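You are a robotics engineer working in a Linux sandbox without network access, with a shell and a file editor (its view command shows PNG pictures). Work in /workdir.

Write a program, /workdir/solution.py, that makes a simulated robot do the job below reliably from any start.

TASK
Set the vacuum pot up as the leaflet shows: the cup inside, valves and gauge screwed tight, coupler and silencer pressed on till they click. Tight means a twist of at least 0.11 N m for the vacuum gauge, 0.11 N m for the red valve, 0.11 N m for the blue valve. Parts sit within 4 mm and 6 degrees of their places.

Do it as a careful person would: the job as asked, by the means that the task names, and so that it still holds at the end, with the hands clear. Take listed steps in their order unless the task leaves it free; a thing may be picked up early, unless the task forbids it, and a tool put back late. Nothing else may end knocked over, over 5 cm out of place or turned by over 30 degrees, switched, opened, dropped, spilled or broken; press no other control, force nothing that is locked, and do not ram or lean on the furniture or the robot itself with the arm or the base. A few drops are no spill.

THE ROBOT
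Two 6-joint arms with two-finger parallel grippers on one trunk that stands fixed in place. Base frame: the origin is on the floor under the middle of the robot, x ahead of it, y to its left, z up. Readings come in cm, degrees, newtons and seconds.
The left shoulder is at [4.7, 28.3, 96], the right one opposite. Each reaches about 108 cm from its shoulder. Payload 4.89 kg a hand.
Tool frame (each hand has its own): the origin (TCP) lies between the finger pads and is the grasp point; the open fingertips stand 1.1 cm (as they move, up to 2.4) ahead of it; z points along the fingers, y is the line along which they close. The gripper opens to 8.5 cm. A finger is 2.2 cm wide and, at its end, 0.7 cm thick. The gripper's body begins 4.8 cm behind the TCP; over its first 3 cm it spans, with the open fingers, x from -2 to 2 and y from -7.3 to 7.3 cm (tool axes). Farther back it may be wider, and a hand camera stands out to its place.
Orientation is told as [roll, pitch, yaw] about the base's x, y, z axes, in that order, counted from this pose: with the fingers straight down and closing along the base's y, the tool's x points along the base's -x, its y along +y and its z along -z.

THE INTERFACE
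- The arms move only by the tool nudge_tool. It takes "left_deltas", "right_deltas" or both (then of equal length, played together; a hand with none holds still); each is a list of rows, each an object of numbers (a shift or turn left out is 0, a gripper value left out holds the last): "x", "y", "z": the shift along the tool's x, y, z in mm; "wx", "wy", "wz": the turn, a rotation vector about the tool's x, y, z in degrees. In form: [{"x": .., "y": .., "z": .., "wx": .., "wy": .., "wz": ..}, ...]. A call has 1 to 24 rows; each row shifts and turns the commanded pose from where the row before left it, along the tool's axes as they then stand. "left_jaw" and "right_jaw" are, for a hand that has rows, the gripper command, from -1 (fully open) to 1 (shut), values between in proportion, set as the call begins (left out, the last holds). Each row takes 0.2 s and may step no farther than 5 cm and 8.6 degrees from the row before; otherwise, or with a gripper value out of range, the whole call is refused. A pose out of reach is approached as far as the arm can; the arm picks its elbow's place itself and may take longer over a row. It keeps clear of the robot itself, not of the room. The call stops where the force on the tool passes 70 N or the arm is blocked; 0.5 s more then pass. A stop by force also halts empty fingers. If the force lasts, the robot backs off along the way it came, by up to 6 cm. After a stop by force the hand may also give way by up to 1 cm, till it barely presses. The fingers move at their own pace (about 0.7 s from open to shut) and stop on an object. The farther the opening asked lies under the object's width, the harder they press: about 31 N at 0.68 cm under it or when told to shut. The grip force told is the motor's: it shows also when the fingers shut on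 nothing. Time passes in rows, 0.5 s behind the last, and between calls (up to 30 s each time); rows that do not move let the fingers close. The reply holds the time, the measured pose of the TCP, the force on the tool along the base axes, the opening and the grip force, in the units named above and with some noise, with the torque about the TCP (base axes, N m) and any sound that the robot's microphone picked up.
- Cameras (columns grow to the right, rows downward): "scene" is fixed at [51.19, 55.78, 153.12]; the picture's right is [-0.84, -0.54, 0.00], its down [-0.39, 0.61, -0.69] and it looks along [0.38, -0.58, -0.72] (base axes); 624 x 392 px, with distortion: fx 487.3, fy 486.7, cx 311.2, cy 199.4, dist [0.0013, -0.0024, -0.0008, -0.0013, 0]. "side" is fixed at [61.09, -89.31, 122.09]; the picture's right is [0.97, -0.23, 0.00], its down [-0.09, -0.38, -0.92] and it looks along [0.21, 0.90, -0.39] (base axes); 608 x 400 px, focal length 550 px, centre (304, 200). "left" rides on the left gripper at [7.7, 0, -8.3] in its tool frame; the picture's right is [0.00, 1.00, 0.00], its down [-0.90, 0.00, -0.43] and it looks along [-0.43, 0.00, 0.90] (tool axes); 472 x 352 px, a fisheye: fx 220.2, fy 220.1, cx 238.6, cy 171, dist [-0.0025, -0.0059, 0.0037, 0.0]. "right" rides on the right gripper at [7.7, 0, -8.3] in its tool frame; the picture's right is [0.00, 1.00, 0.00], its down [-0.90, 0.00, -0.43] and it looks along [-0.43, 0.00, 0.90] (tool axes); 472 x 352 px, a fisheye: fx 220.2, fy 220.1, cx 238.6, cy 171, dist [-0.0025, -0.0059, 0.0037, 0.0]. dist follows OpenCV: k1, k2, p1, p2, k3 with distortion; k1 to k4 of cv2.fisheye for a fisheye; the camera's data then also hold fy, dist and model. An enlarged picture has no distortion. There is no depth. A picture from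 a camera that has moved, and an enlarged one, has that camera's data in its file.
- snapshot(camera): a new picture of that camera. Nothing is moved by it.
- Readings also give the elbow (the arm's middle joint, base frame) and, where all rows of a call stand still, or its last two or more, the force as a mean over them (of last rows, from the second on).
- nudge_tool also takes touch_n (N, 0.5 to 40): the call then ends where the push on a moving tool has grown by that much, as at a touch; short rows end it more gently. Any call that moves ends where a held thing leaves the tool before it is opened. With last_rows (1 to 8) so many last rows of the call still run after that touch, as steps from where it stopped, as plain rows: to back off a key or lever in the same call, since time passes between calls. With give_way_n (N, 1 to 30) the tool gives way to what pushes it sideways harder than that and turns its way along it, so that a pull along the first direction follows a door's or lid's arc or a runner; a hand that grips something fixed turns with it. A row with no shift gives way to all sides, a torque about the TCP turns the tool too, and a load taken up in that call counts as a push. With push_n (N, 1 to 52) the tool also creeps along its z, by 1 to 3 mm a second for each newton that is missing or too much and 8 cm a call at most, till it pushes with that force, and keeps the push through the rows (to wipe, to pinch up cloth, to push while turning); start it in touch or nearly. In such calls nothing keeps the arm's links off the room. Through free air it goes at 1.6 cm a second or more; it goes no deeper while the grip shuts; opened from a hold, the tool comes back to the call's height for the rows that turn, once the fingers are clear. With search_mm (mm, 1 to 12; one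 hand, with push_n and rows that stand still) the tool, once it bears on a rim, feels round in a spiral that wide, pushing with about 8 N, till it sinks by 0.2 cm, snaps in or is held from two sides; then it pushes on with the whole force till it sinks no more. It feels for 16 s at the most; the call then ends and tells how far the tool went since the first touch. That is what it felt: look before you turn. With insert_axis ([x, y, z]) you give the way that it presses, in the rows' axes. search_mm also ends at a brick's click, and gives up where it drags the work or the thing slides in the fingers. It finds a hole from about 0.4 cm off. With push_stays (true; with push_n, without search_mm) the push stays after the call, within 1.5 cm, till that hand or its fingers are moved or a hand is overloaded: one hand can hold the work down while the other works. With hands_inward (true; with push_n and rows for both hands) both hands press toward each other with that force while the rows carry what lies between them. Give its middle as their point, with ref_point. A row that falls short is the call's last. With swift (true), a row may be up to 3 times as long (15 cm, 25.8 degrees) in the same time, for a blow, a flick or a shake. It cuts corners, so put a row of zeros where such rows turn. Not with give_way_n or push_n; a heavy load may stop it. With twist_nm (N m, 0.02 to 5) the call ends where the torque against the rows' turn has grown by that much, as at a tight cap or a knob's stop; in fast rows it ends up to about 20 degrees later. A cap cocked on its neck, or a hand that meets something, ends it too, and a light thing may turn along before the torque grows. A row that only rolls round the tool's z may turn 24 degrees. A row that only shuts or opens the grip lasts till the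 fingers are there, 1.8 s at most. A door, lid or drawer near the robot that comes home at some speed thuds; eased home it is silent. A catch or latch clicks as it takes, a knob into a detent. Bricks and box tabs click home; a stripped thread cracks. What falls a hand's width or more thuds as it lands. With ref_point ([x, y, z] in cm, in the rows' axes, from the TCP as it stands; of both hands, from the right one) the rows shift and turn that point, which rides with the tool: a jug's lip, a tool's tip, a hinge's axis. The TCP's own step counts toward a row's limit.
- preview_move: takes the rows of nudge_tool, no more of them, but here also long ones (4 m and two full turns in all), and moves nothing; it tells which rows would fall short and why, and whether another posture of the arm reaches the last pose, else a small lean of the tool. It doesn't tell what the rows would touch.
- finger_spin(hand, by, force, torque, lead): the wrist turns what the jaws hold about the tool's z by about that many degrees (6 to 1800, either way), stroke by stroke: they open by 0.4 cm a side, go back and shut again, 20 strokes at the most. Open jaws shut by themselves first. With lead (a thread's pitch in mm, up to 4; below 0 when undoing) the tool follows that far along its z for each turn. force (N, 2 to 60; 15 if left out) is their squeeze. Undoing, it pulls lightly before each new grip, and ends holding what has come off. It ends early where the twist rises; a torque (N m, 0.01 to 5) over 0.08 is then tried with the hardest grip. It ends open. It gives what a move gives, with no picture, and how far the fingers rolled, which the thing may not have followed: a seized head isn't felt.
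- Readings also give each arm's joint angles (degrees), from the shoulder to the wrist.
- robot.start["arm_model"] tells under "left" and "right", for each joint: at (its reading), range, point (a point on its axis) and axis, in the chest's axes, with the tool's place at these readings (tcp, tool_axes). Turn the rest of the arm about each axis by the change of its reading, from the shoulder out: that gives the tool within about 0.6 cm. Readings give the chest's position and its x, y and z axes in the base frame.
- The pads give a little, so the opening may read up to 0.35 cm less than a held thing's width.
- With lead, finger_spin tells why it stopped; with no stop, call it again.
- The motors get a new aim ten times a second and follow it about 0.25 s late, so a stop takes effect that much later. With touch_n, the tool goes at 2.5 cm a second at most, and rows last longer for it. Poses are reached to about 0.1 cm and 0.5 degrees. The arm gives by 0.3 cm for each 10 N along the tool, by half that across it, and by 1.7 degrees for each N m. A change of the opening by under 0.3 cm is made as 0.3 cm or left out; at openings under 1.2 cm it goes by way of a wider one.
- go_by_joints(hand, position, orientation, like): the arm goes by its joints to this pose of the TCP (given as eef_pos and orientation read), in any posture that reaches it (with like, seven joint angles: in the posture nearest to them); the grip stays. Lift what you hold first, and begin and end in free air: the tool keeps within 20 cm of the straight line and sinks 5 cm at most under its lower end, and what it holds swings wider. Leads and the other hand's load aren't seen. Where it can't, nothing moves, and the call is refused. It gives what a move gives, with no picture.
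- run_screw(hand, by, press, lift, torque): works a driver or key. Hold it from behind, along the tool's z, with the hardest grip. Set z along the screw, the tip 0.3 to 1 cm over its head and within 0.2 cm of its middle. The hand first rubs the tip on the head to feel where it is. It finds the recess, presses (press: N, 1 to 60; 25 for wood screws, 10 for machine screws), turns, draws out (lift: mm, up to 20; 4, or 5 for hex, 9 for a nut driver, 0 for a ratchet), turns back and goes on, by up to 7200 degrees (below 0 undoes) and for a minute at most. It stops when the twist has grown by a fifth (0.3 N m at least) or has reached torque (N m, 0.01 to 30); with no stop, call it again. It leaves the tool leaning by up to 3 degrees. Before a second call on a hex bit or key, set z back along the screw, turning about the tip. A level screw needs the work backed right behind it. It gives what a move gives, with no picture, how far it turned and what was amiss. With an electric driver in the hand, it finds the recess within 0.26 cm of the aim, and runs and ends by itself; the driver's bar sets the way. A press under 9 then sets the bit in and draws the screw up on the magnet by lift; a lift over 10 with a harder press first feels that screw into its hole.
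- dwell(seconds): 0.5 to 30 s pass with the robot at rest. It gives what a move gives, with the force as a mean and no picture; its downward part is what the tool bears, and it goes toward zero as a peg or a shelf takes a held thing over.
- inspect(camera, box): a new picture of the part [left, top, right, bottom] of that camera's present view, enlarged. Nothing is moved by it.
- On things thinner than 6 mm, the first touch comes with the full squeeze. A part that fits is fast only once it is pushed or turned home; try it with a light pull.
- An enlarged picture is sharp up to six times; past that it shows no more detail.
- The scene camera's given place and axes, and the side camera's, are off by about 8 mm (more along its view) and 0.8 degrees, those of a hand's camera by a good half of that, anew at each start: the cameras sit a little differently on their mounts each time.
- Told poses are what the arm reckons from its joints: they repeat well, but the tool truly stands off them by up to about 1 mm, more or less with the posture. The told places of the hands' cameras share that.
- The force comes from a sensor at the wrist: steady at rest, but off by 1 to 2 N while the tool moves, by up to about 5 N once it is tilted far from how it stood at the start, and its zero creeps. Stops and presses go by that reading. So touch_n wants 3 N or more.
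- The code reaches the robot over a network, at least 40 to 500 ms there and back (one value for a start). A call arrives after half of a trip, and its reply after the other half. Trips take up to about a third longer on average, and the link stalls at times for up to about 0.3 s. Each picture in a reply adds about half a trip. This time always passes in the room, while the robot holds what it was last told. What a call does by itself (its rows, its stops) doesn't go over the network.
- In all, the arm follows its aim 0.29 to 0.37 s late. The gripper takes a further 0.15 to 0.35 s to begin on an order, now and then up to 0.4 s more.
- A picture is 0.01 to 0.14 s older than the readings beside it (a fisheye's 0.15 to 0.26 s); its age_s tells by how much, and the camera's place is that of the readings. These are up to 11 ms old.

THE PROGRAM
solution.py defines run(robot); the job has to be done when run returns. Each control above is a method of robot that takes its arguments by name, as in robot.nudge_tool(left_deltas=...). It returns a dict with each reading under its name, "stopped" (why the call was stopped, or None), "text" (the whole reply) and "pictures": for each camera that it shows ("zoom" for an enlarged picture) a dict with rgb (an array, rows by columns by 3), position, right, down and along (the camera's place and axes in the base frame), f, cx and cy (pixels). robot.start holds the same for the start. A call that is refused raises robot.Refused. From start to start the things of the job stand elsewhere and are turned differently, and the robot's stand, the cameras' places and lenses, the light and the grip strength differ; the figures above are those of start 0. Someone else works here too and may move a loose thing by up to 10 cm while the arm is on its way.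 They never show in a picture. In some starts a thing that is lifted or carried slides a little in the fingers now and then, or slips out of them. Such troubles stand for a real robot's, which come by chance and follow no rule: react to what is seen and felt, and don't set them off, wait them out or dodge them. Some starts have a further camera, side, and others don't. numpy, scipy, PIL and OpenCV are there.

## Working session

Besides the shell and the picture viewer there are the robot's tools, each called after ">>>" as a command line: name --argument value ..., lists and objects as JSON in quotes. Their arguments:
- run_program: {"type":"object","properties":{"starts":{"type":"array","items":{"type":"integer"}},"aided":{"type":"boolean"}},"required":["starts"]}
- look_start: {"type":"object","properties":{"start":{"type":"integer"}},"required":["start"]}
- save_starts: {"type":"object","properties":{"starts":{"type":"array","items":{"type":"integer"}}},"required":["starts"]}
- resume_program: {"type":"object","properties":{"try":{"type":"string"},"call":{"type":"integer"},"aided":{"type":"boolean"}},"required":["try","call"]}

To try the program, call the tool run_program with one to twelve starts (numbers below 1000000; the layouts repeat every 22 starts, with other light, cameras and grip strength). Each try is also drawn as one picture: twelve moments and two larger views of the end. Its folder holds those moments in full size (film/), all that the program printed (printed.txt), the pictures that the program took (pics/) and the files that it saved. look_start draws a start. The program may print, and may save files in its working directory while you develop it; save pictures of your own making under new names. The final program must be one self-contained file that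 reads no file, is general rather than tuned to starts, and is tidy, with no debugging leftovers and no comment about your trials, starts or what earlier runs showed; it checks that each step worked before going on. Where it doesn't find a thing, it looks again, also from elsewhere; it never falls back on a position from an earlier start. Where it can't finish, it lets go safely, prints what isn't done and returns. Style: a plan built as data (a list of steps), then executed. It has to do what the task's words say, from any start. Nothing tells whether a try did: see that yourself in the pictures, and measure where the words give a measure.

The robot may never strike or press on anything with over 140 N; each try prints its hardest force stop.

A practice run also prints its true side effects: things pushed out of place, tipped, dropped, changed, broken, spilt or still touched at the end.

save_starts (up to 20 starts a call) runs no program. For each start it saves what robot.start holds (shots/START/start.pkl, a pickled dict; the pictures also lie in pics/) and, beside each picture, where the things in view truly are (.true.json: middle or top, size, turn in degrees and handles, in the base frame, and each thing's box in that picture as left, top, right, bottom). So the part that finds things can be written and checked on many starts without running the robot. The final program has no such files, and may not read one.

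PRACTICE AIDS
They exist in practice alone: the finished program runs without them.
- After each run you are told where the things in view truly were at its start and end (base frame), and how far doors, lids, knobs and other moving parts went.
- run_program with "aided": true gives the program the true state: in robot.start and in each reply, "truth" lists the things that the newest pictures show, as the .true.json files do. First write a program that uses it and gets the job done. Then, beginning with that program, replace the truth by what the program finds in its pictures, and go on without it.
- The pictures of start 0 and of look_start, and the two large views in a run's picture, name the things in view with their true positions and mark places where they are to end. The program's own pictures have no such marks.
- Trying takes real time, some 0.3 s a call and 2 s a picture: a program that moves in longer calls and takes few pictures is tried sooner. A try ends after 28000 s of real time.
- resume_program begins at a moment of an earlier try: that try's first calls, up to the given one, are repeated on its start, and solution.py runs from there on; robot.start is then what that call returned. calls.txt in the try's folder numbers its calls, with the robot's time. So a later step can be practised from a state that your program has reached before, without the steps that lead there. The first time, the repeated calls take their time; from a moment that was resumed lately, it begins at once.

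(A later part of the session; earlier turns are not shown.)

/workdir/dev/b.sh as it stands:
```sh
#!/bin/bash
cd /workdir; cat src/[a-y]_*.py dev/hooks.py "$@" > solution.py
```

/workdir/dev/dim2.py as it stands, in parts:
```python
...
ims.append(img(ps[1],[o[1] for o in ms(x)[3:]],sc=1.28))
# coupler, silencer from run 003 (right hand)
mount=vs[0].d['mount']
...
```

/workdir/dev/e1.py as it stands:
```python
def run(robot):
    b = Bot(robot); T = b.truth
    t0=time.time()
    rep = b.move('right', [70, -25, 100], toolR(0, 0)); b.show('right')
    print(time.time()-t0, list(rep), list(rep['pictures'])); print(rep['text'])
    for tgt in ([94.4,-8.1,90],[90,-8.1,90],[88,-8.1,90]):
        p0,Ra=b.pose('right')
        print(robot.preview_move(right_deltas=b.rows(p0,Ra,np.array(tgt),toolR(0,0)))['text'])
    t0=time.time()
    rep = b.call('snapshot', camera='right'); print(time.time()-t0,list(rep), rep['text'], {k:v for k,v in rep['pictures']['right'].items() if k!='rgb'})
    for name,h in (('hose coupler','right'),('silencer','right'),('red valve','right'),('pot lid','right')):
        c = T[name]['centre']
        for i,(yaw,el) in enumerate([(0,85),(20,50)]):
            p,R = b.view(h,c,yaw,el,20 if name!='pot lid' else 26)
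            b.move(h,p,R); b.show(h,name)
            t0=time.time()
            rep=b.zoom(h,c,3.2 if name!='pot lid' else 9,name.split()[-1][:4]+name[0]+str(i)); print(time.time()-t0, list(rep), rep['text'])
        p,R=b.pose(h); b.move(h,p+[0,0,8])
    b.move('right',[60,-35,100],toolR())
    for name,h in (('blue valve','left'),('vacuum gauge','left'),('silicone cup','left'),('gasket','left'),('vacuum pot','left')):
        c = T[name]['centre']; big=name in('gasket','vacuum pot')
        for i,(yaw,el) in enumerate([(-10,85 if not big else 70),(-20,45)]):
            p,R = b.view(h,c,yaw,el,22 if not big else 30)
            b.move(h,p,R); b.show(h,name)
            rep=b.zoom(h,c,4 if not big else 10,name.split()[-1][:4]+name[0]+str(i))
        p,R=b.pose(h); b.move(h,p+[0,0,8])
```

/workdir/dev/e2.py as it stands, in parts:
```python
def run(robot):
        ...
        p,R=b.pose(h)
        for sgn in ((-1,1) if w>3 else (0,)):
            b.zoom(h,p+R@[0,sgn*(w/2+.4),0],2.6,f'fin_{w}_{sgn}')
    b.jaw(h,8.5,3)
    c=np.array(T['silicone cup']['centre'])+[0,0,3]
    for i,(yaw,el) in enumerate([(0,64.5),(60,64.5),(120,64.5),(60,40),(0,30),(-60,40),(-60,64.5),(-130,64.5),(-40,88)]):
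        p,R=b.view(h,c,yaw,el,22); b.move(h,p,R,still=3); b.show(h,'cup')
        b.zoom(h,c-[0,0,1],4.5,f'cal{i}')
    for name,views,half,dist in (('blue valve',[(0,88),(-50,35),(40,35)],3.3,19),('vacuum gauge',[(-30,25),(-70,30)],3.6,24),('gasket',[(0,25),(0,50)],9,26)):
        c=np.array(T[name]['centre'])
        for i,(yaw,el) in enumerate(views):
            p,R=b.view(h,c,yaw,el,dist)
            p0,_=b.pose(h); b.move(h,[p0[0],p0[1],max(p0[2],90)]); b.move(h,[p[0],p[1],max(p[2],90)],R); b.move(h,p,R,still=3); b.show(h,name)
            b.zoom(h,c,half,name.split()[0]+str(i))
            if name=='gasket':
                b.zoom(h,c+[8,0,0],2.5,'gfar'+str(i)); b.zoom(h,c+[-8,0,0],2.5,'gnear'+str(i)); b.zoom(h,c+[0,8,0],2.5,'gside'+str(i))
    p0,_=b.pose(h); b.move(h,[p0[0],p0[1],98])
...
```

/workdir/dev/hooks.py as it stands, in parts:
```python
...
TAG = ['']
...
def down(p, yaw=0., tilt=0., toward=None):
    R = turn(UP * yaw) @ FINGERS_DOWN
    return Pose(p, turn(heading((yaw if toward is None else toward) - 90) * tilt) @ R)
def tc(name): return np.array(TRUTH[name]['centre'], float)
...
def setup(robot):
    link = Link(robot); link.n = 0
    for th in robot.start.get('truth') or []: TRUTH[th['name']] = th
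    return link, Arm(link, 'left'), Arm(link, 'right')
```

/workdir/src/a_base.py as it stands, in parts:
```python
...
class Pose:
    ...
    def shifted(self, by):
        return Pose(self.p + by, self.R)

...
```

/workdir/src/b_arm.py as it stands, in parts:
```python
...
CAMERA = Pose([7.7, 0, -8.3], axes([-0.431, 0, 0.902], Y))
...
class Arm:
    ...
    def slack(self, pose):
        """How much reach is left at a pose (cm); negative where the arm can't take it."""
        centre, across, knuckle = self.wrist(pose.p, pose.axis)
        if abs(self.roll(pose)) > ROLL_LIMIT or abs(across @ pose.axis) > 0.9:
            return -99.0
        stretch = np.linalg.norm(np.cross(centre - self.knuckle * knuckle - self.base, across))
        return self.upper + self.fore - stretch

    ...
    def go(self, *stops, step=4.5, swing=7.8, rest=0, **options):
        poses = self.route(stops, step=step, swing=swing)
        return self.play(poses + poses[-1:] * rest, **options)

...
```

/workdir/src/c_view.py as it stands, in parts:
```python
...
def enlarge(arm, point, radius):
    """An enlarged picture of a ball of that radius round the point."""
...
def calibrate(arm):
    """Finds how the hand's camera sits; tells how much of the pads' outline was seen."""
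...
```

View /tmp/a.png

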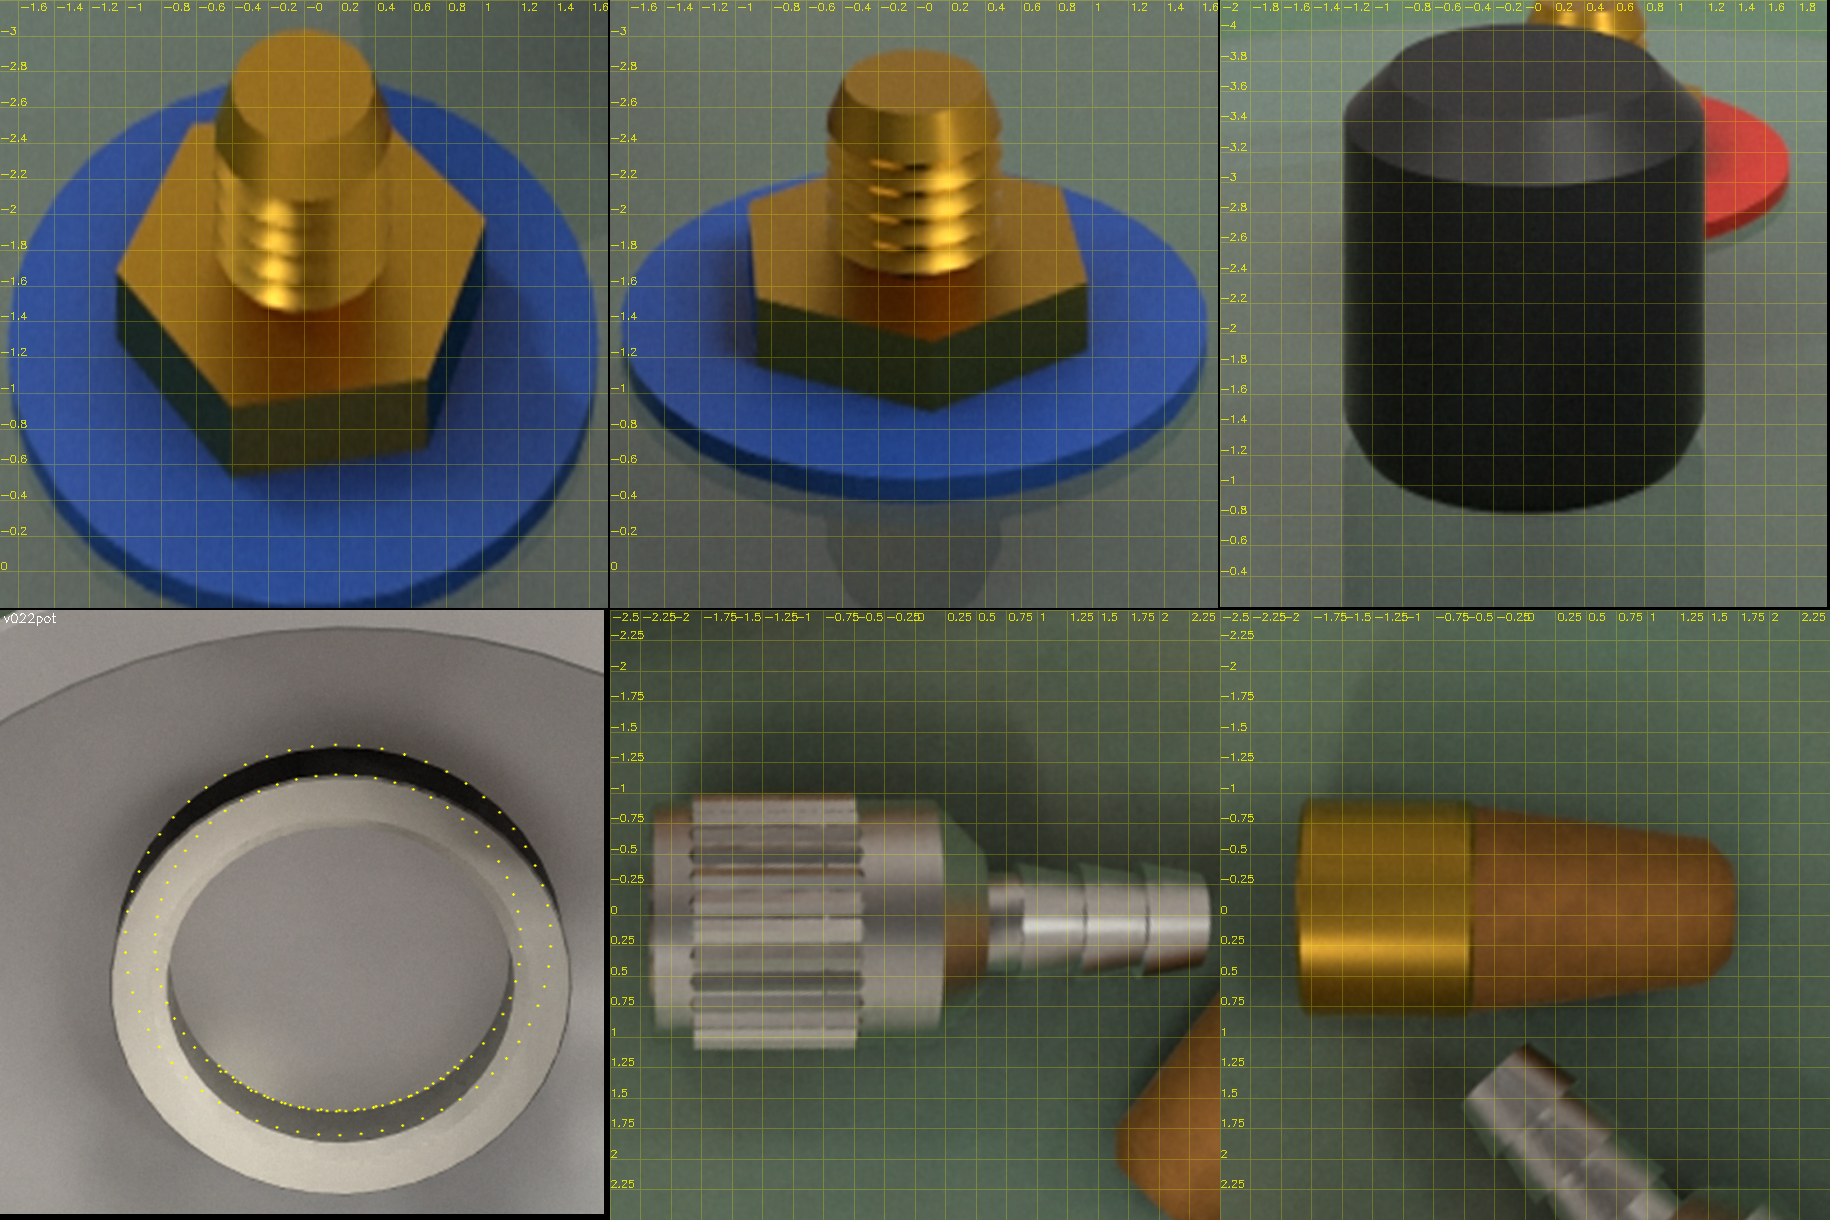

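```bash
cd /workdir; cat > dev/e4.py <<'E'
def run(robot):
    link, L, R = setup(robot)
    for arm, ys in ((L, (12, 36)), (R, (-8, -30))):
        for k, y in enumerate(ys):
            arm.go(down([77, y, 104]), rest=2); TAG[0] = 'sur'
            for x in (68, 89): enlarge(arm, [x, y, 75], 16)
            if k == 0:
                TAG[0] = 'cal'; print('CAL', arm.side, calibrate(arm), arm.mount)
        if arm is L: L.go(down([62, 42, 104]))
    TAG[0] = 'pre'
    for arm in (R, L):
        names = [n for n in ('red valve', 'blue valve', 'hose coupler', 'silencer', 'vacuum gauge') if (tc(n)[1] > 0) == (arm is L)]
        for n in sorted(names, key=lambda n: tc(n)[1]):
            c = tc(n); TAG[0] = n.replace(' ', '')
            for dy in (-8, 8):
                P = down(c + [-1, dy, 14])
                for t in (0, 8, 16, 24):
                    cam = c + [-8 - t / 4, dy, 22]
                    P = down([0, 0, 0], 0, t); P = P.shifted(cam - P(CAMERA.p))
                    if arm.slack(P) > 1: break
                arm.go(P, rest=2); enlarge(arm, c, 4.5)
        if arm is R: R.go(down([62, -42, 100]))
E
dev/b.sh dev/e4.py
```

```text
(no output)
```

>>> run_program --starts '[0,1,2,3,4,5,6,7,8,9]' --aided true

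```text
start 0: the program ran to its end; ended at 55 s after 44 calls; force stops 0; side effects: none; picture: runs/006_start0/film.png
truly, at the start (base frame, cm): vacuum pot middle [94.4, -8.1, 78.2], turned 49.0 degrees; silicone cup middle [72.9, 21.2, 77.0], turned 102.0 degrees; gasket middle [88.6, 19.0, 74.9], turned -84.0 degrees; pot lid middle [94.1, -31.5, 75.8], turned 5.0 degrees; red valve middle [70.5, -6.1, 75.2], turned -161.0 degrees; blue valve middle [71.0, 10.8, 75.0], turned 170.0 degrees; vacuum gauge middle [76.9, 2.4, 77.6], turned -69.0 degrees; hose coupler middle [75.3, -29.8, 75.0], turned -14.0 degrees; silencer middle [78.1, -31.6, 74.8], turned -57.0 degrees; fittings board middle [75.3, -12.0, 74.9], turned -90.0 degrees
truly, at the end (base frame, cm): vacuum pot middle [94.4, -8.1, 78.2], turned 49.0 degrees; silicone cup middle [72.9, 21.2, 77.0], turned 102.0 degrees; gasket middle [88.6, 19.0, 74.9], turned -84.0 degrees; pot lid middle [94.1, -31.5, 75.8], turned 5.0 degrees; red valve middle [70.5, -6.1, 75.2], turned -161.0 degrees; blue valve middle [71.0, 10.8, 75.0], turned 170.0 degrees; vacuum gauge middle [76.9, 2.4, 77.6], turned -69.0 degrees; hose coupler middle [75.3, -29.8, 75.0], turned -14.0 degrees; silencer middle [78.1, -31.6, 74.8], turned -57.0 degrees; fittings board middle [75.3, -12.0, 74.9], turned -90.0 degrees; thumb nut middle [87.5, 57.0, 85.3], turned -90.0 degrees; clogged roller middle [87.5, 57.0, 80.7], turned -90.0 degrees
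0.0, -0.01, 0.02] w 8.5 0.1 | 
  [4] 5.0 nudge_ left=1 jaw=0.53 [76.98, 11.97, 103.97] [0.0, 0.0, 0.0] F [-0.3, 0.0, 0.1] M [0.0, -0.01, 0.02] w 1.95 0.0 | 
  [6] 7.4 nudge_ left=1 jaw=-1.0 [76.98, 11.97, 103.97] [0.0, 0.0, 0.0] F [-0.1, 0.4, 0.0] M [-0.05, 0.02, 0.02] w 8.5 0.1 | 
CAL left 0.7792553191489362 [-0.51 -0.22  0.71  0.22  0.16 -0.48]
  [9] 11.3 nudge_ left=8 [76.95, 36.0, 104.01] [-0.1, 0.0, 0.0] F [0.2, -0.3, -0.3] M [0.06, 0.04, -0.01] w 8.5 0.1 | 
  [12] 13.7 nudge_ left=4 [61.97, 42.0, 103.99] [-0.1, -0.2, 0.0] F [-0.4, -0.2, -0.2] M [0.06, -0.06, 0.0] w 8.5 0.0 | 
  [13] 16.4 nudge_ right=9 [76.99, -7.94, 103.95] [0.0, 0.0, -0.1] F [-0.6, -0.2, -0.6] M [0.02, -0.08, -0.01] w 8.5 0.0 | 
  [16] 18.9 nudge_ right=1 jaw=0.53 [76.98, -7.95, 104.02] [0.0, -0.1, -0.1] F [-0.5, 0.0, 0.2] M [-0.01, -0.08, 0.0] w 1.99 0.0 | 
  [18] 21.2 nudge_ right=1 jaw=-1.0 [76.98, -7.95, 104.02] [0.0, 0.0, -0.1] F [-0.4, -0.2, -0.2] M [0.01, -0.07, 0.01] w 8.5 0.1 | 
CAL right 0.9202127659574468 [ 0.3  -0.4   0.44  0.28 -0.13  0.22]
  [21] 25.0 nudge_ right=7 [76.97, -29.95, 104.01] [0.0, -0.1, -0.1] F [-0.1, 0.2, 0.2] M [-0.04, -0.02, 0.01] w 8.5 0.0 | 
  [24] 28.0 nudge_ right=7 [77.83, -39.54, 88.49] [0.0, -0.1, -0.1] F [-0.2, 0.2, -0.1] M [-0.03, -0.04, 0.0] w 8.5 0.1 | 
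  [26] 30.5 nudge_ right=6 [77.81, -23.55, 88.53] [0.0, -0.1, -0.1] F [-0.2, -0.3, 0.0] M [0.03, -0.04, 0.0] w 8.5 0.1 | 
  [28] 33.0 nudge_ right=6 [74.98, -37.79, 88.73] [0.0, -0.1, -0.1] F [0.0, 0.2, 0.1] M [-0.03, -0.01, -0.01] w 8.5 0.1 | 
  [30] 35.4 nudge_ right=6 [75.04, -21.74, 88.73] [0.0, -0.1, -0.1] F [0.0, -0.6, 0.3] M [0.07, -0.02, 0.0] w 8.5 0.1 | 
  [32] 37.6 nudge_ right=5 [70.21, -14.13, 88.87] [0.0, -0.1, -0.1] F [-0.1, -0.2, -0.4] M [0.04, -0.02, -0.02] w 8.5 0.2 | 
  [34] 40.1 nudge_ right=6 [70.22, 1.96, 88.9] [0.0, 0.0, -0.1] F [-0.3, -0.6, -0.3] M [0.08, -0.05, 0.01] w 8.5 0.1 | 
  [36] 43.6 nudge_ right=11 [61.92, -41.96, 100.04] [0.2, -0.1, -0.1] F [-0.5, 0.3, -0.1] M [-0.04, -0.07, -0.01] w 8.5 0.2 | 
  [37] 47.2 nudge_ left=14 [76.58, -5.67, 91.24] [0.0, 0.0, 0.0] F [0.0, -0.1, -0.2] M [0.0, 0.0, -0.04] w 8.5 0.1 | 
  [39] 49.6 nudge_ left=6 [76.62, 10.38, 91.28] [-0.1, 0.0, 0.0] F [0.0, -0.2, -0.5] M [0.04, 0.0, -0.01] w 8.5 0.0 | 
  [41] 52.0 nudge_ left=5 [70.68, 2.78, 88.63] [0.0, 0.0, 0.0] F [0.2, 0.3, 0.1] M [-0.01, 0.04, 0.01] w 8.5 0.1 | 
  [43] 54.5 nudge_ left=6 [70.68, 18.76, 88.69] [-0.1, 0.0, 0.0] F [0.2, -0.3, -0.3] M [0.08, 0.03, 0.0] w 8.5 0.2 |

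start 1: the program ran to its end; ended at 47 s after 44 calls; force stops 0; side effects: none; picture: runs/006_start1/film.png
truly, at the start (base frame, cm): vacuum pot middle [90.0, -0.4, 78.2], turned -97.0 degrees; silicone cup middle [75.6, 16.8, 77.0], turned -89.0 degrees; gasket middle [93.9, 24.2, 74.9], turned -96.0 degrees; pot lid middle [90.3, -21.7, 75.8], turned -84.0 degrees; red valve middle [74.9, 22.1, 75.0], turned -19.0 degrees; blue valve middle [76.4, -12.5, 75.9], turned 83.0 degrees; vacuum gauge middle [70.9, 10.6, 75.9], turned 174.0 degrees; hose coupler middle [70.7, -27.5, 75.0], turned 137.0 degrees; silencer middle [69.4, -10.8, 74.8], turned 135.0 degrees; fittings board middle [75.3, -7.0, 74.9], turned -90.0 degrees
truly, at the end (base frame, cm): vacuum pot middle [90.0, -0.4, 78.2], turned -97.0 degrees; silicone cup middle [75.6, 16.8, 77.0], turned -89.0 degrees; gasket middle [93.9, 24.2, 74.9], turned -96.0 degrees; pot lid middle [90.3, -21.7, 75.8], turned -84.0 degrees; red valve middle [74.9, 22.1, 75.0], turned -19.0 degrees; blue valve middle [76.4, -12.5, 75.9], turned 83.0 degrees; vacuum gauge middle [70.9, 10.6, 75.9], turned 174.0 degrees; hose coupler middle [70.7, -27.5, 75.0], turned 137.0 degrees; silencer middle [69.4, -10.8, 74.8], turned 135.0 degrees; thumb nut middle [87.5, 62.0, 85.3], turned -90.0 degrees; clogged roller middle [87.5, 62.0, 80.7], turned -90.0 degrees; fittings board middle [75.3, -7.0, 74.9], turned -90.0 degrees
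[-0.4, 0.3, 0.0] M [-0.06, -0.05, -0.01] w 8.53 0.0 | 
  [4] 4.9 nudge_ left=1 jaw=0.53 [76.99, 12.01, 104.01] [0.0, 0.0, 0.0] F [-0.3, 0.4, 0.2] M [-0.06, -0.03, 0.0] w 2.01 0.0 | 
  [6] 7.0 nudge_ left=1 jaw=-1.0 [76.99, 12.01, 104.01] [0.0, 0.0, 0.0] F [-0.2, 0.3, 0.4] M [-0.04, -0.01, 0.0] w 8.53 0.0 | 
CAL left 0.9095744680851063 [ 0.13 -0.15 -0.14 -0.46  0.8   0.02]
  [9] 10.6 nudge_ left=8 [77.03, 36.05, 103.99] [0.0, 0.0, 0.0] F [0.4, -0.4, 0.3] M [0.06, 0.07, 0.0] w 8.53 0.1 | 
  [12] 12.4 nudge_ left=4 [61.96, 42.05, 104.0] [-0.1, -0.2, 0.0] F [0.2, 0.3, 0.2] M [-0.03, 0.06, -0.01] w 8.53 0.1 | 
  [13] 14.8 nudge_ right=8 [76.99, -7.95, 104.01] [0.0, 0.0, 0.0] F [-0.3, -0.7, 0.1] M [0.09, -0.05, 0.01] w 8.53 0.1 | 
  [16] 16.9 nudge_ right=1 jaw=0.53 [76.98, -7.96, 104.02] [0.0, -0.1, 0.0] F [-0.2, -0.4, 0.0] M [0.06, -0.03, 0.0] w 2.04 0.1 | 
  [18] 19.0 nudge_ right=1 jaw=-1.0 [76.98, -7.96, 104.02] [0.0, -0.1, 0.0] F [-0.5, -0.1, -0.2] M [0.01, -0.07, 0.0] w 8.53 0.1 | 
CAL right 0.9521276595744681 [ 0.52 -0.2  -0.83  0.   -0.13 -0.33]
  [21] 22.3 nudge_ right=7 [77.05, -29.97, 104.12] [0.0, -0.1, 0.0] F [0.3, 0.1, 0.4] M [-0.01, 0.05, 0.0] w 8.53 0.1 | 
  [24] 24.6 nudge_ right=6 [70.42, -35.45, 88.79] [0.0, -0.1, 0.0] F [0.2, -0.2, 0.6] M [0.03, 0.03, 0.01] w 8.53 0.1 | 
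  [26] 26.8 nudge_ right=6 [70.41, -19.48, 88.75] [0.0, -0.1, 0.0] F [-0.2, -0.7, 0.3] M [0.1, -0.03, 0.01] w 8.53 0.1 | 
  [28] 28.5 nudge_ right=4 [76.11, -20.49, 89.66] [0.0, 0.0, 0.0] F [0.1, -0.3, 0.4] M [0.03, 0.02, 0.0] w 8.53 0.1 | 
  [30] 30.7 nudge_ right=6 [76.13, -4.44, 89.67] [0.0, 0.0, 0.0] F [0.1, -0.4, 0.3] M [0.06, 0.0, 0.0] w 8.53 0.1 | 
  [32] 32.8 nudge_ right=6 [69.14, -18.78, 88.55] [0.1, -0.1, 0.0] F [-0.2, 0.0, 0.6] M [0.0, -0.03, 0.0] w 8.53 0.0 | 
  [34] 35.0 nudge_ right=6 [69.07, -2.77, 88.58] [0.0, -0.1, 0.0] F [-0.2, -0.5, 0.3] M [0.08, -0.04, 0.0] w 8.53 0.0 | 
  [36] 37.9 nudge_ right=10 [61.95, -42.0, 100.04] [0.2, -0.1, 0.0] F [0.1, -0.6, 0.2] M [0.08, 0.02, 0.0] w 8.53 0.0 | 
  [37] 41.1 nudge_ left=12 [70.64, 2.6, 89.59] [0.0, 0.0, 0.0] F [-0.1, 0.5, 0.3] M [-0.07, 0.0, 0.02] w 8.53 0.0 | 
  [39] 43.2 nudge_ left=6 [70.58, 18.65, 89.61] [0.0, 0.0, 0.0] F [0.1, 0.0, -0.2] M [0.01, 0.04, 0.01] w 8.53 0.2 | 
  [41] 45.0 nudge_ left=4 [74.58, 14.13, 88.63] [0.0, 0.0, 0.0] F [0.0, 0.3, 0.2] M [-0.03, 0.01, -0.01] w 8.53 0.0 | 
  [43] 47.1 nudge_ left=6 [74.64, 30.14, 88.69] [0.0, 0.0, 0.0] F [0.6, -0.4, 0.0] M [0.05, 0.09, -0.01] w 8.53 0.1 |

start 2: the program ran to its end; ended at 53 s after 44 calls; force stops 0; side effects: none; picture: runs/006_start2/film.png
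truly, at the start (base frame, cm): vacuum pot middle [86.3, -14.7, 78.2], turned -90.0 degrees; silicone cup middle [78.6, 0.6, 77.0], turned -48.0 degrees; gasket middle [86.4, 18.9, 74.9], turned -104.0 degrees; pot lid middle [89.1, -33.3, 75.8], turned -86.0 degrees; red valve middle [68.7, 15.7, 75.0], turned -179.0 degrees; blue valve middle [89.7, 4.8, 75.0], turned 84.0 degrees; vacuum gauge middle [74.3, -36.4, 76.7], turned -13.0 degrees; hose coupler middle [74.4, -17.5, 75.2], turned 18.0 degrees; silencer middle [66.0, 2.0, 74.8], turned 55.0 degrees; thumb nut middle [82.5, 52.0, 85.3], turned -90.0 degrees; clogged roller middle [82.5, 52.0, 80.7], turned -90.0 degrees; fittings board middle [70.3, -17.0, 74.9], turned -90.0 degrees
truly, at the end (base frame, cm): vacuum pot middle [86.3, -14.7, 78.2], turned -90.0 degrees; silicone cup middle [78.6, 0.6, 77.0], turned -48.0 degrees; gasket middle [86.4, 18.9, 74.9], turned -104.0 degrees; pot lid middle [89.1, -33.3, 75.8], turned -86.0 degrees; red valve middle [68.7, 15.7, 75.0], turned -179.0 degrees; blue valve middle [89.7, 4.8, 75.0], turned 84.0 degrees; vacuum gauge middle [74.3, -36.4, 76.7], turned -13.0 degrees; hose coupler middle [74.4, -17.5, 75.2], turned 18.0 degrees; silencer middle [66.0, 2.0, 74.8], turned 55.0 degrees; thumb nut middle [82.5, 52.0, 85.3], turned -90.0 degrees; clogged roller middle [82.5, 52.0, 80.7], turned -90.0 degrees; fittings board middle [70.3, -17.0, 74.9], turned -90.0 degrees; scrap tray middle [75.0, 64.0, 75.6], turned -90.0 degrees
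] F [-0.4, 0.2, 0.3] M [-0.04, -0.04, 0.0] w 8.53 0.0 | 
  [4] 4.6 nudge_ left=1 jaw=0.53 [76.93, 12.0, 103.99] [0.0, -0.1, 0.0] F [-0.2, 0.2, 0.3] M [-0.03, -0.01, 0.0] w 1.96 0.1 | 
  [6] 6.6 nudge_ left=1 jaw=-1.0 [76.93, 12.0, 104.0] [-0.1, -0.1, 0.0] F [-0.2, 0.2, 0.2] M [-0.03, -0.01, 0.0] w 8.53 0.1 | 
CAL left 0.7952127659574468 [-0.21  0.23  0.27  0.23 -0.49 -0.4 ]
  [9] 10.5 nudge_ left=8 [76.93, 36.03, 104.02] [0.0, -0.1, 0.0] F [0.0, 0.0, 0.4] M [0.02, 0.0, 0.01] w 8.53 0.0 | 
  [12] 13.5 nudge_ left=4 [61.95, 41.96, 103.98] [0.0, -0.1, 0.1] F [0.0, -0.2, 0.4] M [0.02, 0.0, 0.0] w 8.53 0.0 | 
  [13] 16.3 nudge_ right=10 [77.05, -7.96, 104.02] [0.0, 0.0, 0.0] F [0.1, 0.0, 0.1] M [0.01, 0.04, 0.02] w 8.53 0.1 | 
  [16] 18.6 nudge_ right=1 jaw=0.53 [77.05, -7.98, 104.02] [0.0, 0.0, -0.1] F [-0.1, -0.1, 0.2] M [0.01, 0.0, 0.01] w 2.0 0.0 | 
  [18] 20.5 nudge_ right=1 jaw=-1.0 [77.05, -7.98, 104.02] [0.0, 0.0, -0.1] F [-0.1, 0.1, 0.2] M [0.0, 0.0, 0.01] w 8.48 0.0 | 
CAL right 0.9388297872340425 [-0.13 -0.16 -0.1  -0.06 -0.26 -0.26]
  [21] 23.9 nudge_ right=7 [77.03, -29.95, 104.07] [0.0, 0.0, 0.0] F [0.0, 0.0, 0.1] M [0.01, 0.02, 0.02] w 8.48 0.0 | 
  [24] 26.7 nudge_ right=7 [74.03, -44.36, 90.44] [0.0, 0.0, -0.1] F [0.1, 0.0, -0.1] M [0.0, 0.03, 0.02] w 8.48 0.1 | 
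  [26] 29.0 nudge_ right=6 [74.06, -28.35, 90.4] [0.0, 0.0, -0.1] F [-0.1, -0.2, 0.2] M [0.03, 0.0, 0.01] w 8.48 0.1 | 
  [28] 30.9 nudge_ right=3 [74.11, -25.44, 88.92] [0.0, 0.0, 0.0] F [0.1, -0.5, 0.1] M [0.09, 0.01, 0.02] w 8.48 0.1 | 
  [30] 33.2 nudge_ right=6 [74.15, -9.42, 88.93] [0.0, 0.0, -0.1] F [-0.5, 0.0, 0.3] M [0.02, -0.06, 0.03] w 8.48 0.1 | 
  [32] 36.1 nudge_ right=9 [61.97, -41.94, 100.0] [0.2, -0.1, -0.1] F [0.1, 0.2, 0.2] M [-0.03, 0.03, 0.02] w 8.48 0.0 | 
  [33] 39.8 nudge_ left=14 [65.76, -6.02, 88.56] [-0.1, -0.1, 0.1] F [-0.1, 0.1, 0.1] M [-0.01, 0.0, -0.01] w 8.53 0.1 | 
  [35] 42.1 nudge_ left=6 [65.74, 10.0, 88.51] [-0.1, -0.1, 0.0] F [-0.2, -0.2, 0.6] M [0.05, -0.05, 0.0] w 8.53 0.1 | 
  [37] 45.0 nudge_ left=8 [87.45, -3.2, 91.12] [0.0, -16.1, 0.2] F [-1.2, 0.1, 0.3] M [0.01, -0.11, -0.03] w 8.53 0.1 | 
  [39] 47.3 nudge_ left=6 [89.43, 12.77, 88.68] [-0.2, 0.1, 0.0] F [0.1, -0.1, -0.2] M [0.03, 0.02, -0.01] w 8.53 0.1 | 
  [41] 49.8 nudge_ left=7 [68.43, 7.68, 88.71] [-0.2, 0.1, 0.0] F [0.0, 0.0, 0.5] M [0.01, -0.01, -0.02] w 8.53 0.0 | 
  [43] 52.2 nudge_ left=6 [68.44, 23.69, 88.68] [-0.2, 0.1, 0.0] F [0.1, -0.2, 0.3] M [0.01, 0.02, 0.0] w 8.53 0.1 |

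start 3: the program ran to its end; ended at 48 s after 44 calls; force stops 0; side effects: none; picture: runs/006_start3/film.png
truly, at the start (base frame, cm): vacuum pot middle [84.4, -3.7, 78.2], turned -87.0 degrees; silicone cup middle [66.8, 6.7, 77.0], turned -137.0 degrees; gasket middle [83.4, 26.4, 74.9], turned -5.0 degrees; pot lid middle [86.3, -29.2, 75.8], turned 75.0 degrees; red valve middle [69.9, -22.9, 76.0], turned 128.0 degrees; blue valve middle [66.0, -33.4, 75.0], turned 98.0 degrees; vacuum gauge middle [66.1, 24.9, 76.7], turned 26.0 degrees; hose coupler middle [64.5, -24.6, 75.2], turned -159.0 degrees; silencer middle [71.2, -17.7, 75.3], turned 97.0 degrees; fittings board middle [67.1, -13.7, 74.9], turned -82.0 degrees
truly, at the end (base frame, cm): vacuum pot middle [84.4, -3.7, 78.2], turned -87.0 degrees; silicone cup middle [66.8, 6.7, 77.0], turned -137.0 degrees; gasket middle [83.4, 26.4, 74.9], turned -5.0 degrees; pot lid middle [86.3, -29.2, 75.8], turned 75.0 degrees; red valve middle [69.9, -22.9, 76.0], turned 128.0 degrees; blue valve middle [66.0, -33.4, 75.0], turned 98.0 degrees; vacuum gauge middle [66.1, 24.9, 76.7], turned 26.0 degrees; hose coupler middle [64.5, -24.6, 75.2], turned -159.0 degrees; silencer middle [71.2, -17.7, 75.3], turned 97.0 degrees; thumb nut middle [77.5, 57.0, 85.3], turned -90.0 degrees; clogged roller middle [77.5, 57.0, 80.7], turned -90.0 degrees; fittings board middle [67.1, -13.7, 74.9], turned -82.0 degrees; scrap tray middle [70.0, 69.0, 75.6], turned -90.0 degrees; clean roller middle [86.5, 69.0, 78.6], turned -90.0 degrees; roller stand middle [86.5, 69.0, 75.5], turned -90.0 degrees
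.2] F [0.2, 0.4, 0.2] M [-0.08, 0.03, 0.0] w 8.52 0.0 | 
  [4] 4.7 nudge_ left=1 jaw=0.53 [76.99, 12.02, 103.98] [0.0, 0.0, -0.2] F [0.3, 0.1, 0.2] M [-0.05, 0.05, 0.01] w 1.99 0.0 | 
  [6] 6.8 nudge_ left=1 jaw=-1.0 [76.99, 12.02, 103.98] [0.0, 0.0, -0.2] F [0.3, 0.3, 0.5] M [-0.06, 0.05, 0.01] w 8.52 0.1 | 
CAL left 0.7420212765957447 [-0.13  0.36 -0.   -0.07 -0.16  0.36]
  [9] 10.3 nudge_ left=8 [77.01, 36.07, 103.99] [0.0, 0.0, -0.2] F [-0.1, 0.2, 0.0] M [-0.04, -0.03, 0.02] w 8.52 0.0 | 
  [12] 12.5 nudge_ left=4 [61.99, 42.02, 103.99] [-0.1, -0.1, -0.2] F [0.8, 0.0, -0.2] M [0.0, 0.12, 0.01] w 8.52 0.0 | 
  [13] 14.7 nudge_ right=7 [77.01, -8.0, 104.0] [0.0, 0.1, 0.0] F [0.0, 0.1, 0.0] M [-0.02, -0.01, 0.01] w 8.52 0.1 | 
  [16] 17.0 nudge_ right=1 jaw=0.53 [76.99, -8.01, 104.02] [0.0, 0.0, 0.0] F [0.1, 0.0, 0.1] M [-0.01, 0.01, 0.01] w 1.99 0.2 | 
  [18] 19.0 nudge_ right=1 jaw=-1.0 [76.99, -8.02, 104.02] [0.0, 0.0, 0.0] F [0.3, -0.1, 0.2] M [0.02, 0.04, 0.0] w 8.52 0.1 | 
CAL right 0.7420212765957447 [ 0.44 -0.51 -0.4  -0.04 -0.45 -0.49]
  [21] 22.5 nudge_ right=7 [76.97, -30.02, 104.04] [0.0, 0.0, 0.0] F [0.4, 0.1, 0.1] M [-0.01, 0.08, 0.0] w 8.52 0.0 | 
  [24] 25.2 nudge_ right=7 [65.65, -41.42, 88.68] [0.0, 0.0, -0.1] F [0.3, 0.0, 0.7] M [0.0, 0.04, 0.02] w 8.52 0.1 | 
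  [26] 27.5 nudge_ right=6 [65.68, -25.41, 88.72] [0.0, 0.0, 0.0] F [-0.5, -0.2, 0.1] M [0.02, -0.09, 0.01] w 8.52 0.0 | 
  [28] 29.4 nudge_ right=4 [64.18, -32.63, 88.93] [0.0, 0.0, 0.0] F [0.2, 0.7, 0.4] M [-0.09, 0.04, 0.0] w 8.52 0.0 | 
  [30] 31.6 nudge_ right=6 [64.17, -16.61, 88.88] [0.0, 0.1, 0.0] F [-0.4, -0.4, 0.5] M [0.05, -0.06, 0.01] w 8.52 0.0 | 
  [32] 33.9 nudge_ right=6 [69.59, -30.95, 89.69] [0.0, 0.1, 0.0] F [-0.3, 0.5, 0.1] M [-0.07, -0.04, 0.01] w 8.52 0.1 | 
  [34] 36.1 nudge_ right=6 [69.58, -14.93, 89.67] [0.0, 0.1, 0.0] F [0.3, 0.0, 0.8] M [0.01, 0.02, 0.0] w 8.52 0.0 | 
  [36] 38.2 nudge_ right=5 [70.88, -25.73, 89.04] [0.0, 0.0, 0.0] F [0.2, 0.5, 0.1] M [-0.08, 0.03, 0.0] w 8.52 0.2 | 
  [38] 40.5 nudge_ right=6 [70.87, -9.72, 89.03] [0.0, 0.1, 0.0] F [0.2, -0.1, 0.3] M [0.02, 0.0, 0.02] w 8.52 0.0 | 
  [40] 43.1 nudge_ right=8 [61.9, -42.02, 100.11] [0.2, -0.1, 0.0] F [0.2, 0.4, 0.4] M [-0.05, 0.04, 0.0] w 8.52 0.0 | 
  [41] 45.7 nudge_ left=9 [65.83, 16.88, 90.38] [0.0, 0.0, -0.2] F [0.1, -0.2, 0.1] M [0.02, 0.02, 0.01] w 8.52 0.0 | 
  [43] 48.0 nudge_ left=6 [65.75, 32.87, 90.45] [0.0, 0.1, -0.2] F [0.7, -0.3, -0.4] M [0.03, 0.08, 0.02] w 8.52 0.2 |

start 4: the program ran to its end; ended at 45 s after 44 calls; force stops 0; side effects: none; picture: runs/006_start4/film.png
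truly, at the start (base frame, cm): vacuum pot middle [88.6, -4.8, 78.2], turned -87.0 degrees; silicone cup middle [71.7, 18.2, 77.0], turned -57.0 degrees; gasket middle [89.1, 17.3, 74.9], turned 5.0 degrees; pot lid middle [86.2, -33.5, 75.8], turned 87.0 degrees; red valve middle [67.5, -33.6, 75.0], turned -49.0 degrees; blue valve middle [69.8, -4.6, 75.9], turned 72.0 degrees; vacuum gauge middle [74.3, 3.9, 76.7], turned 35.0 degrees; hose coupler middle [79.7, -20.6, 75.0], turned 57.0 degrees; silencer middle [85.3, -19.4, 74.8], turned 54.0 degrees; fittings board middle [68.6, -10.5, 74.9], turned -84.0 degrees
truly, at the end (base frame, cm): vacuum pot middle [88.6, -4.8, 78.2], turned -87.0 degrees; silicone cup middle [71.7, 18.2, 77.0], turned -57.0 degrees; gasket middle [89.1, 17.3, 74.9], turned 5.0 degrees; pot lid middle [86.2, -33.5, 75.8], turned 87.0 degrees; red valve middle [67.5, -33.6, 75.0], turned -49.0 degrees; blue valve middle [69.8, -4.6, 75.9], turned 72.0 degrees; vacuum gauge middle [74.3, 3.9, 76.7], turned 35.0 degrees; hose coupler middle [79.7, -20.6, 75.0], turned 57.0 degrees; silencer middle [85.3, -19.4, 74.8], turned 54.0 degrees; fittings board middle [68.6, -10.5, 74.9], turned -84.0 degrees; vacuum pot leaflet middle [112.2, -1.2, 87.3], turned -90.0 degrees
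.2, 0.2] M [-0.03, 0.02, 0.0] w 8.53 0.1 | 
  [4] 3.9 nudge_ left=1 jaw=0.53 [76.93, 12.0, 104.0] [0.0, 0.0, 0.0] F [0.2, 0.0, 0.3] M [0.0, 0.03, -0.01] w 2.0 0.1 | 
  [6] 5.6 nudge_ left=1 jaw=-1.0 [76.93, 12.0, 104.0] [0.0, 0.0, 0.0] F [0.1, 0.1, 0.2] M [-0.02, 0.03, 0.0] w 8.53 0.1 | 
CAL left 0.9122340425531915 [ 0.16  0.09  0.44  0.42 -0.48 -0.14]
  [9] 8.9 nudge_ left=8 [76.93, 36.05, 104.0] [0.0, 0.0, 0.0] F [0.3, -0.1, -0.3] M [0.02, 0.04, 0.0] w 8.53 0.0 | 
  [12] 10.8 nudge_ left=4 [61.87, 41.98, 104.01] [0.0, -0.1, 0.0] F [0.9, -0.7, 0.0] M [0.1, 0.13, -0.01] w 8.53 0.0 | 
  [13] 13.1 nudge_ right=8 [76.97, -8.03, 103.97] [0.0, 0.0, 0.0] F [-0.4, -0.2, 0.1] M [0.03, -0.06, -0.01] w 8.53 0.1 | 
  [16] 15.0 nudge_ right=1 jaw=0.53 [76.97, -8.04, 103.99] [0.0, 0.0, 0.0] F [-0.4, 0.2, -0.1] M [-0.02, -0.07, -0.01] w 2.0 0.0 | 
  [18] 17.0 nudge_ right=1 jaw=-1.0 [76.97, -8.04, 103.99] [0.0, 0.0, 0.0] F [-0.4, 0.1, 0.1] M [-0.03, -0.05, -0.01] w 8.53 0.0 | 
CAL right 0.8164893617021277 [-0.24 -0.06  0.48  0.37 -0.28  0.1 ]
  [21] 20.1 nudge_ right=7 [76.96, -30.05, 104.0] [0.0, 0.0, -0.1] F [-0.1, 0.7, 0.3] M [-0.11, 0.0, 0.0] w 8.53 0.0 | 
  [24] 22.4 nudge_ right=7 [67.13, -41.65, 88.74] [0.0, 0.0, -0.1] F [-0.4, 0.1, -0.1] M [0.0, -0.06, 0.03] w 8.53 0.1 | 
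  [26] 24.4 nudge_ right=6 [67.18, -25.62, 88.69] [0.0, 0.0, 0.0] F [-0.4, -0.5, -0.3] M [0.05, -0.07, -0.02] w 8.53 0.0 | 
  [28] 26.3 nudge_ right=5 [79.41, -28.66, 88.7] [0.0, 0.0, 0.0] F [-0.6, 0.3, -0.3] M [-0.04, -0.08, 0.01] w 8.53 0.0 | 
  [30] 28.3 nudge_ right=6 [79.38, -12.58, 88.72] [0.0, 0.0, 0.0] F [-0.2, -0.4, -0.3] M [0.05, -0.03, 0.01] w 8.53 0.1 | 
  [32] 30.3 nudge_ right=6 [85.04, -27.46, 88.52] [0.0, 0.0, -0.1] F [-0.4, 0.7, 0.0] M [-0.13, -0.04, 0.01] w 8.53 0.0 | 
  [34] 32.3 nudge_ right=6 [84.94, -11.44, 88.51] [0.0, 0.0, 0.0] F [0.0, -0.2, 0.4] M [0.04, -0.01, 0.0] w 8.53 0.1 | 
  [36] 34.4 nudge_ right=6 [69.48, -12.68, 89.66] [0.0, 0.0, 0.0] F [0.1, 0.0, -0.2] M [0.0, 0.03, -0.02] w 8.53 0.1 | 
  [38] 36.4 nudge_ right=6 [69.46, 3.38, 89.67] [0.0, 0.0, 0.0] F [-0.2, 0.0, -0.4] M [-0.02, -0.06, 0.0] w 8.53 0.1 | 
  [40] 39.4 nudge_ right=11 [62.0, -42.03, 100.09] [0.2, 0.0, 0.0] F [-0.3, 0.4, -0.1] M [-0.07, -0.04, -0.01] w 8.53 0.2 | 
  [41] 43.0 nudge_ left=14 [73.96, -4.06, 90.43] [0.0, 0.0, 0.0] F [1.0, -0.3, 0.2] M [0.04, 0.15, 0.0] w 8.53 0.0 | 
  [43] 45.0 nudge_ left=6 [73.9, 11.93, 90.44] [0.0, 0.0, 0.0] F [0.3, -0.5, 0.3] M [0.07, 0.05, -0.01] w 8.53 0.0 |

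start 5: the program ran to its end; ended at 50 s after 44 calls; force stops 0; side effects: none; picture: runs/006_start5/film.png
truly, at the start (base frame, cm): vacuum pot middle [97.0, 3.5, 78.2], turned -83.0 degrees; silicone cup middle [72.3, 25.3, 77.0], turned -134.0 degrees; gasket middle [95.1, 31.0, 74.9], turned -85.0 degrees; pot lid middle [93.6, -18.7, 75.8], turned 44.0 degrees; red valve middle [71.8, 3.2, 75.6], turned 180.0 degrees; blue valve middle [84.1, 13.9, 75.0], turned 19.0 degrees; vacuum gauge middle [73.2, 11.0, 77.6], turned -128.0 degrees; hose coupler middle [79.6, -9.8, 75.0], turned 26.0 degrees; silencer middle [75.6, -22.6, 74.8], turned -96.0 degrees; fittings board middle [75.3, -2.0, 74.9], turned -90.0 degrees
truly, at the end (base frame, cm): vacuum pot middle [97.0, 3.5, 78.2], turned -83.0 degrees; silicone cup middle [72.3, 25.3, 77.0], turned -134.0 degrees; gasket middle [95.1, 31.0, 74.9], turned -85.0 degrees; pot lid middle [93.6, -18.7, 75.8], turned 44.0 degrees; red valve middle [71.8, 3.2, 75.6], turned 180.0 degrees; blue valve middle [84.1, 13.9, 75.0], turned 19.0 degrees; vacuum gauge middle [73.2, 11.0, 77.6], turned -128.0 degrees; hose coupler middle [79.6, -9.8, 75.0], turned 26.0 degrees; silencer middle [75.6, -22.6, 74.8], turned -96.0 degrees; fittings board middle [75.3, -2.0, 74.9], turned -90.0 degrees; vacuum pot leaflet middle [117.9, 4.0, 87.3], turned -90.0 degrees
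2, 0.3, -0.2] M [-0.04, 0.03, 0.0] w 8.53 0.0 | 
  [4] 4.8 nudge_ left=1 jaw=0.53 [76.91, 12.0, 103.95] [0.0, 0.0, 0.0] F [-0.2, 0.5, 0.1] M [-0.07, -0.02, 0.02] w 2.0 0.0 | 
  [6] 7.1 nudge_ left=1 jaw=-1.0 [76.91, 12.0, 103.96] [0.0, 0.0, 0.0] F [-0.3, 0.3, 0.1] M [-0.03, -0.02, 0.0] w 8.53 0.0 | 
CAL left 0.8909574468085106 [-0.46 -0.42  0.53  0.29 -0.25 -0.  ]
  [9] 10.7 nudge_ left=8 [76.96, 36.02, 103.94] [0.0, 0.0, 0.0] F [0.6, 0.8, -0.2] M [-0.1, 0.08, 0.01] w 8.53 0.1 | 
  [12] 12.9 nudge_ left=4 [61.95, 42.02, 103.97] [-0.1, -0.1, 0.0] F [-0.2, 0.0, 0.3] M [0.01, -0.02, 0.0] w 8.53 0.0 | 
  [13] 15.3 nudge_ right=8 [76.95, -8.0, 104.0] [0.0, 0.0, -0.1] F [-0.2, 0.0, -0.1] M [-0.01, -0.04, 0.0] w 8.53 0.0 | 
  [16] 17.8 nudge_ right=1 jaw=0.53 [76.94, -8.02, 104.01] [0.0, -0.1, -0.1] F [-0.4, -0.5, 0.1] M [0.06, -0.06, -0.01] w 2.0 0.1 | 
  [18] 20.0 nudge_ right=1 jaw=-1.0 [76.94, -8.02, 104.01] [0.0, -0.1, -0.1] F [-0.5, -0.1, -0.1] M [0.0, -0.07, 0.0] w 8.53 0.0 | 
CAL right 0.8962765957446809 [-0.38 -0.28  0.03 -0.41 -0.37  0.03]
  [21] 23.5 nudge_ right=7 [77.02, -30.0, 103.93] [0.0, -0.1, -0.1] F [-0.3, -0.3, 0.0] M [0.04, -0.03, 0.0] w 8.53 0.0 | 
  [24] 25.9 nudge_ right=6 [75.28, -30.6, 88.52] [0.0, -0.1, -0.1] F [0.2, 0.0, 0.2] M [0.01, 0.03, 0.02] w 8.53 0.0 | 
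  [26] 28.2 nudge_ right=6 [75.27, -14.55, 88.45] [0.0, -0.1, -0.1] F [-0.1, -0.5, 0.2] M [0.07, -0.03, 0.0] w 8.53 0.0 | 
  [28] 30.0 nudge_ right=4 [79.27, -17.78, 88.68] [0.0, -0.1, -0.1] F [-0.5, 0.0, -0.1] M [-0.01, -0.07, -0.01] w 8.53 0.1 | 
  [30] 32.2 nudge_ right=6 [79.28, -1.79, 88.7] [0.0, -0.1, -0.1] F [0.0, -0.2, 0.0] M [0.03, -0.01, 0.0] w 8.53 0.0 | 
  [32] 35.5 nudge_ right=11 [62.04, -42.03, 99.99] [0.2, -0.2, -0.1] F [0.4, 0.2, 0.2] M [-0.03, 0.08, 0.0] w 8.53 0.1 | 
  [33] 39.1 nudge_ left=14 [71.4, -4.79, 89.32] [0.0, 0.0, 0.0] F [0.1, 0.6, 0.1] M [-0.09, 0.03, 0.01] w 8.53 0.1 | 
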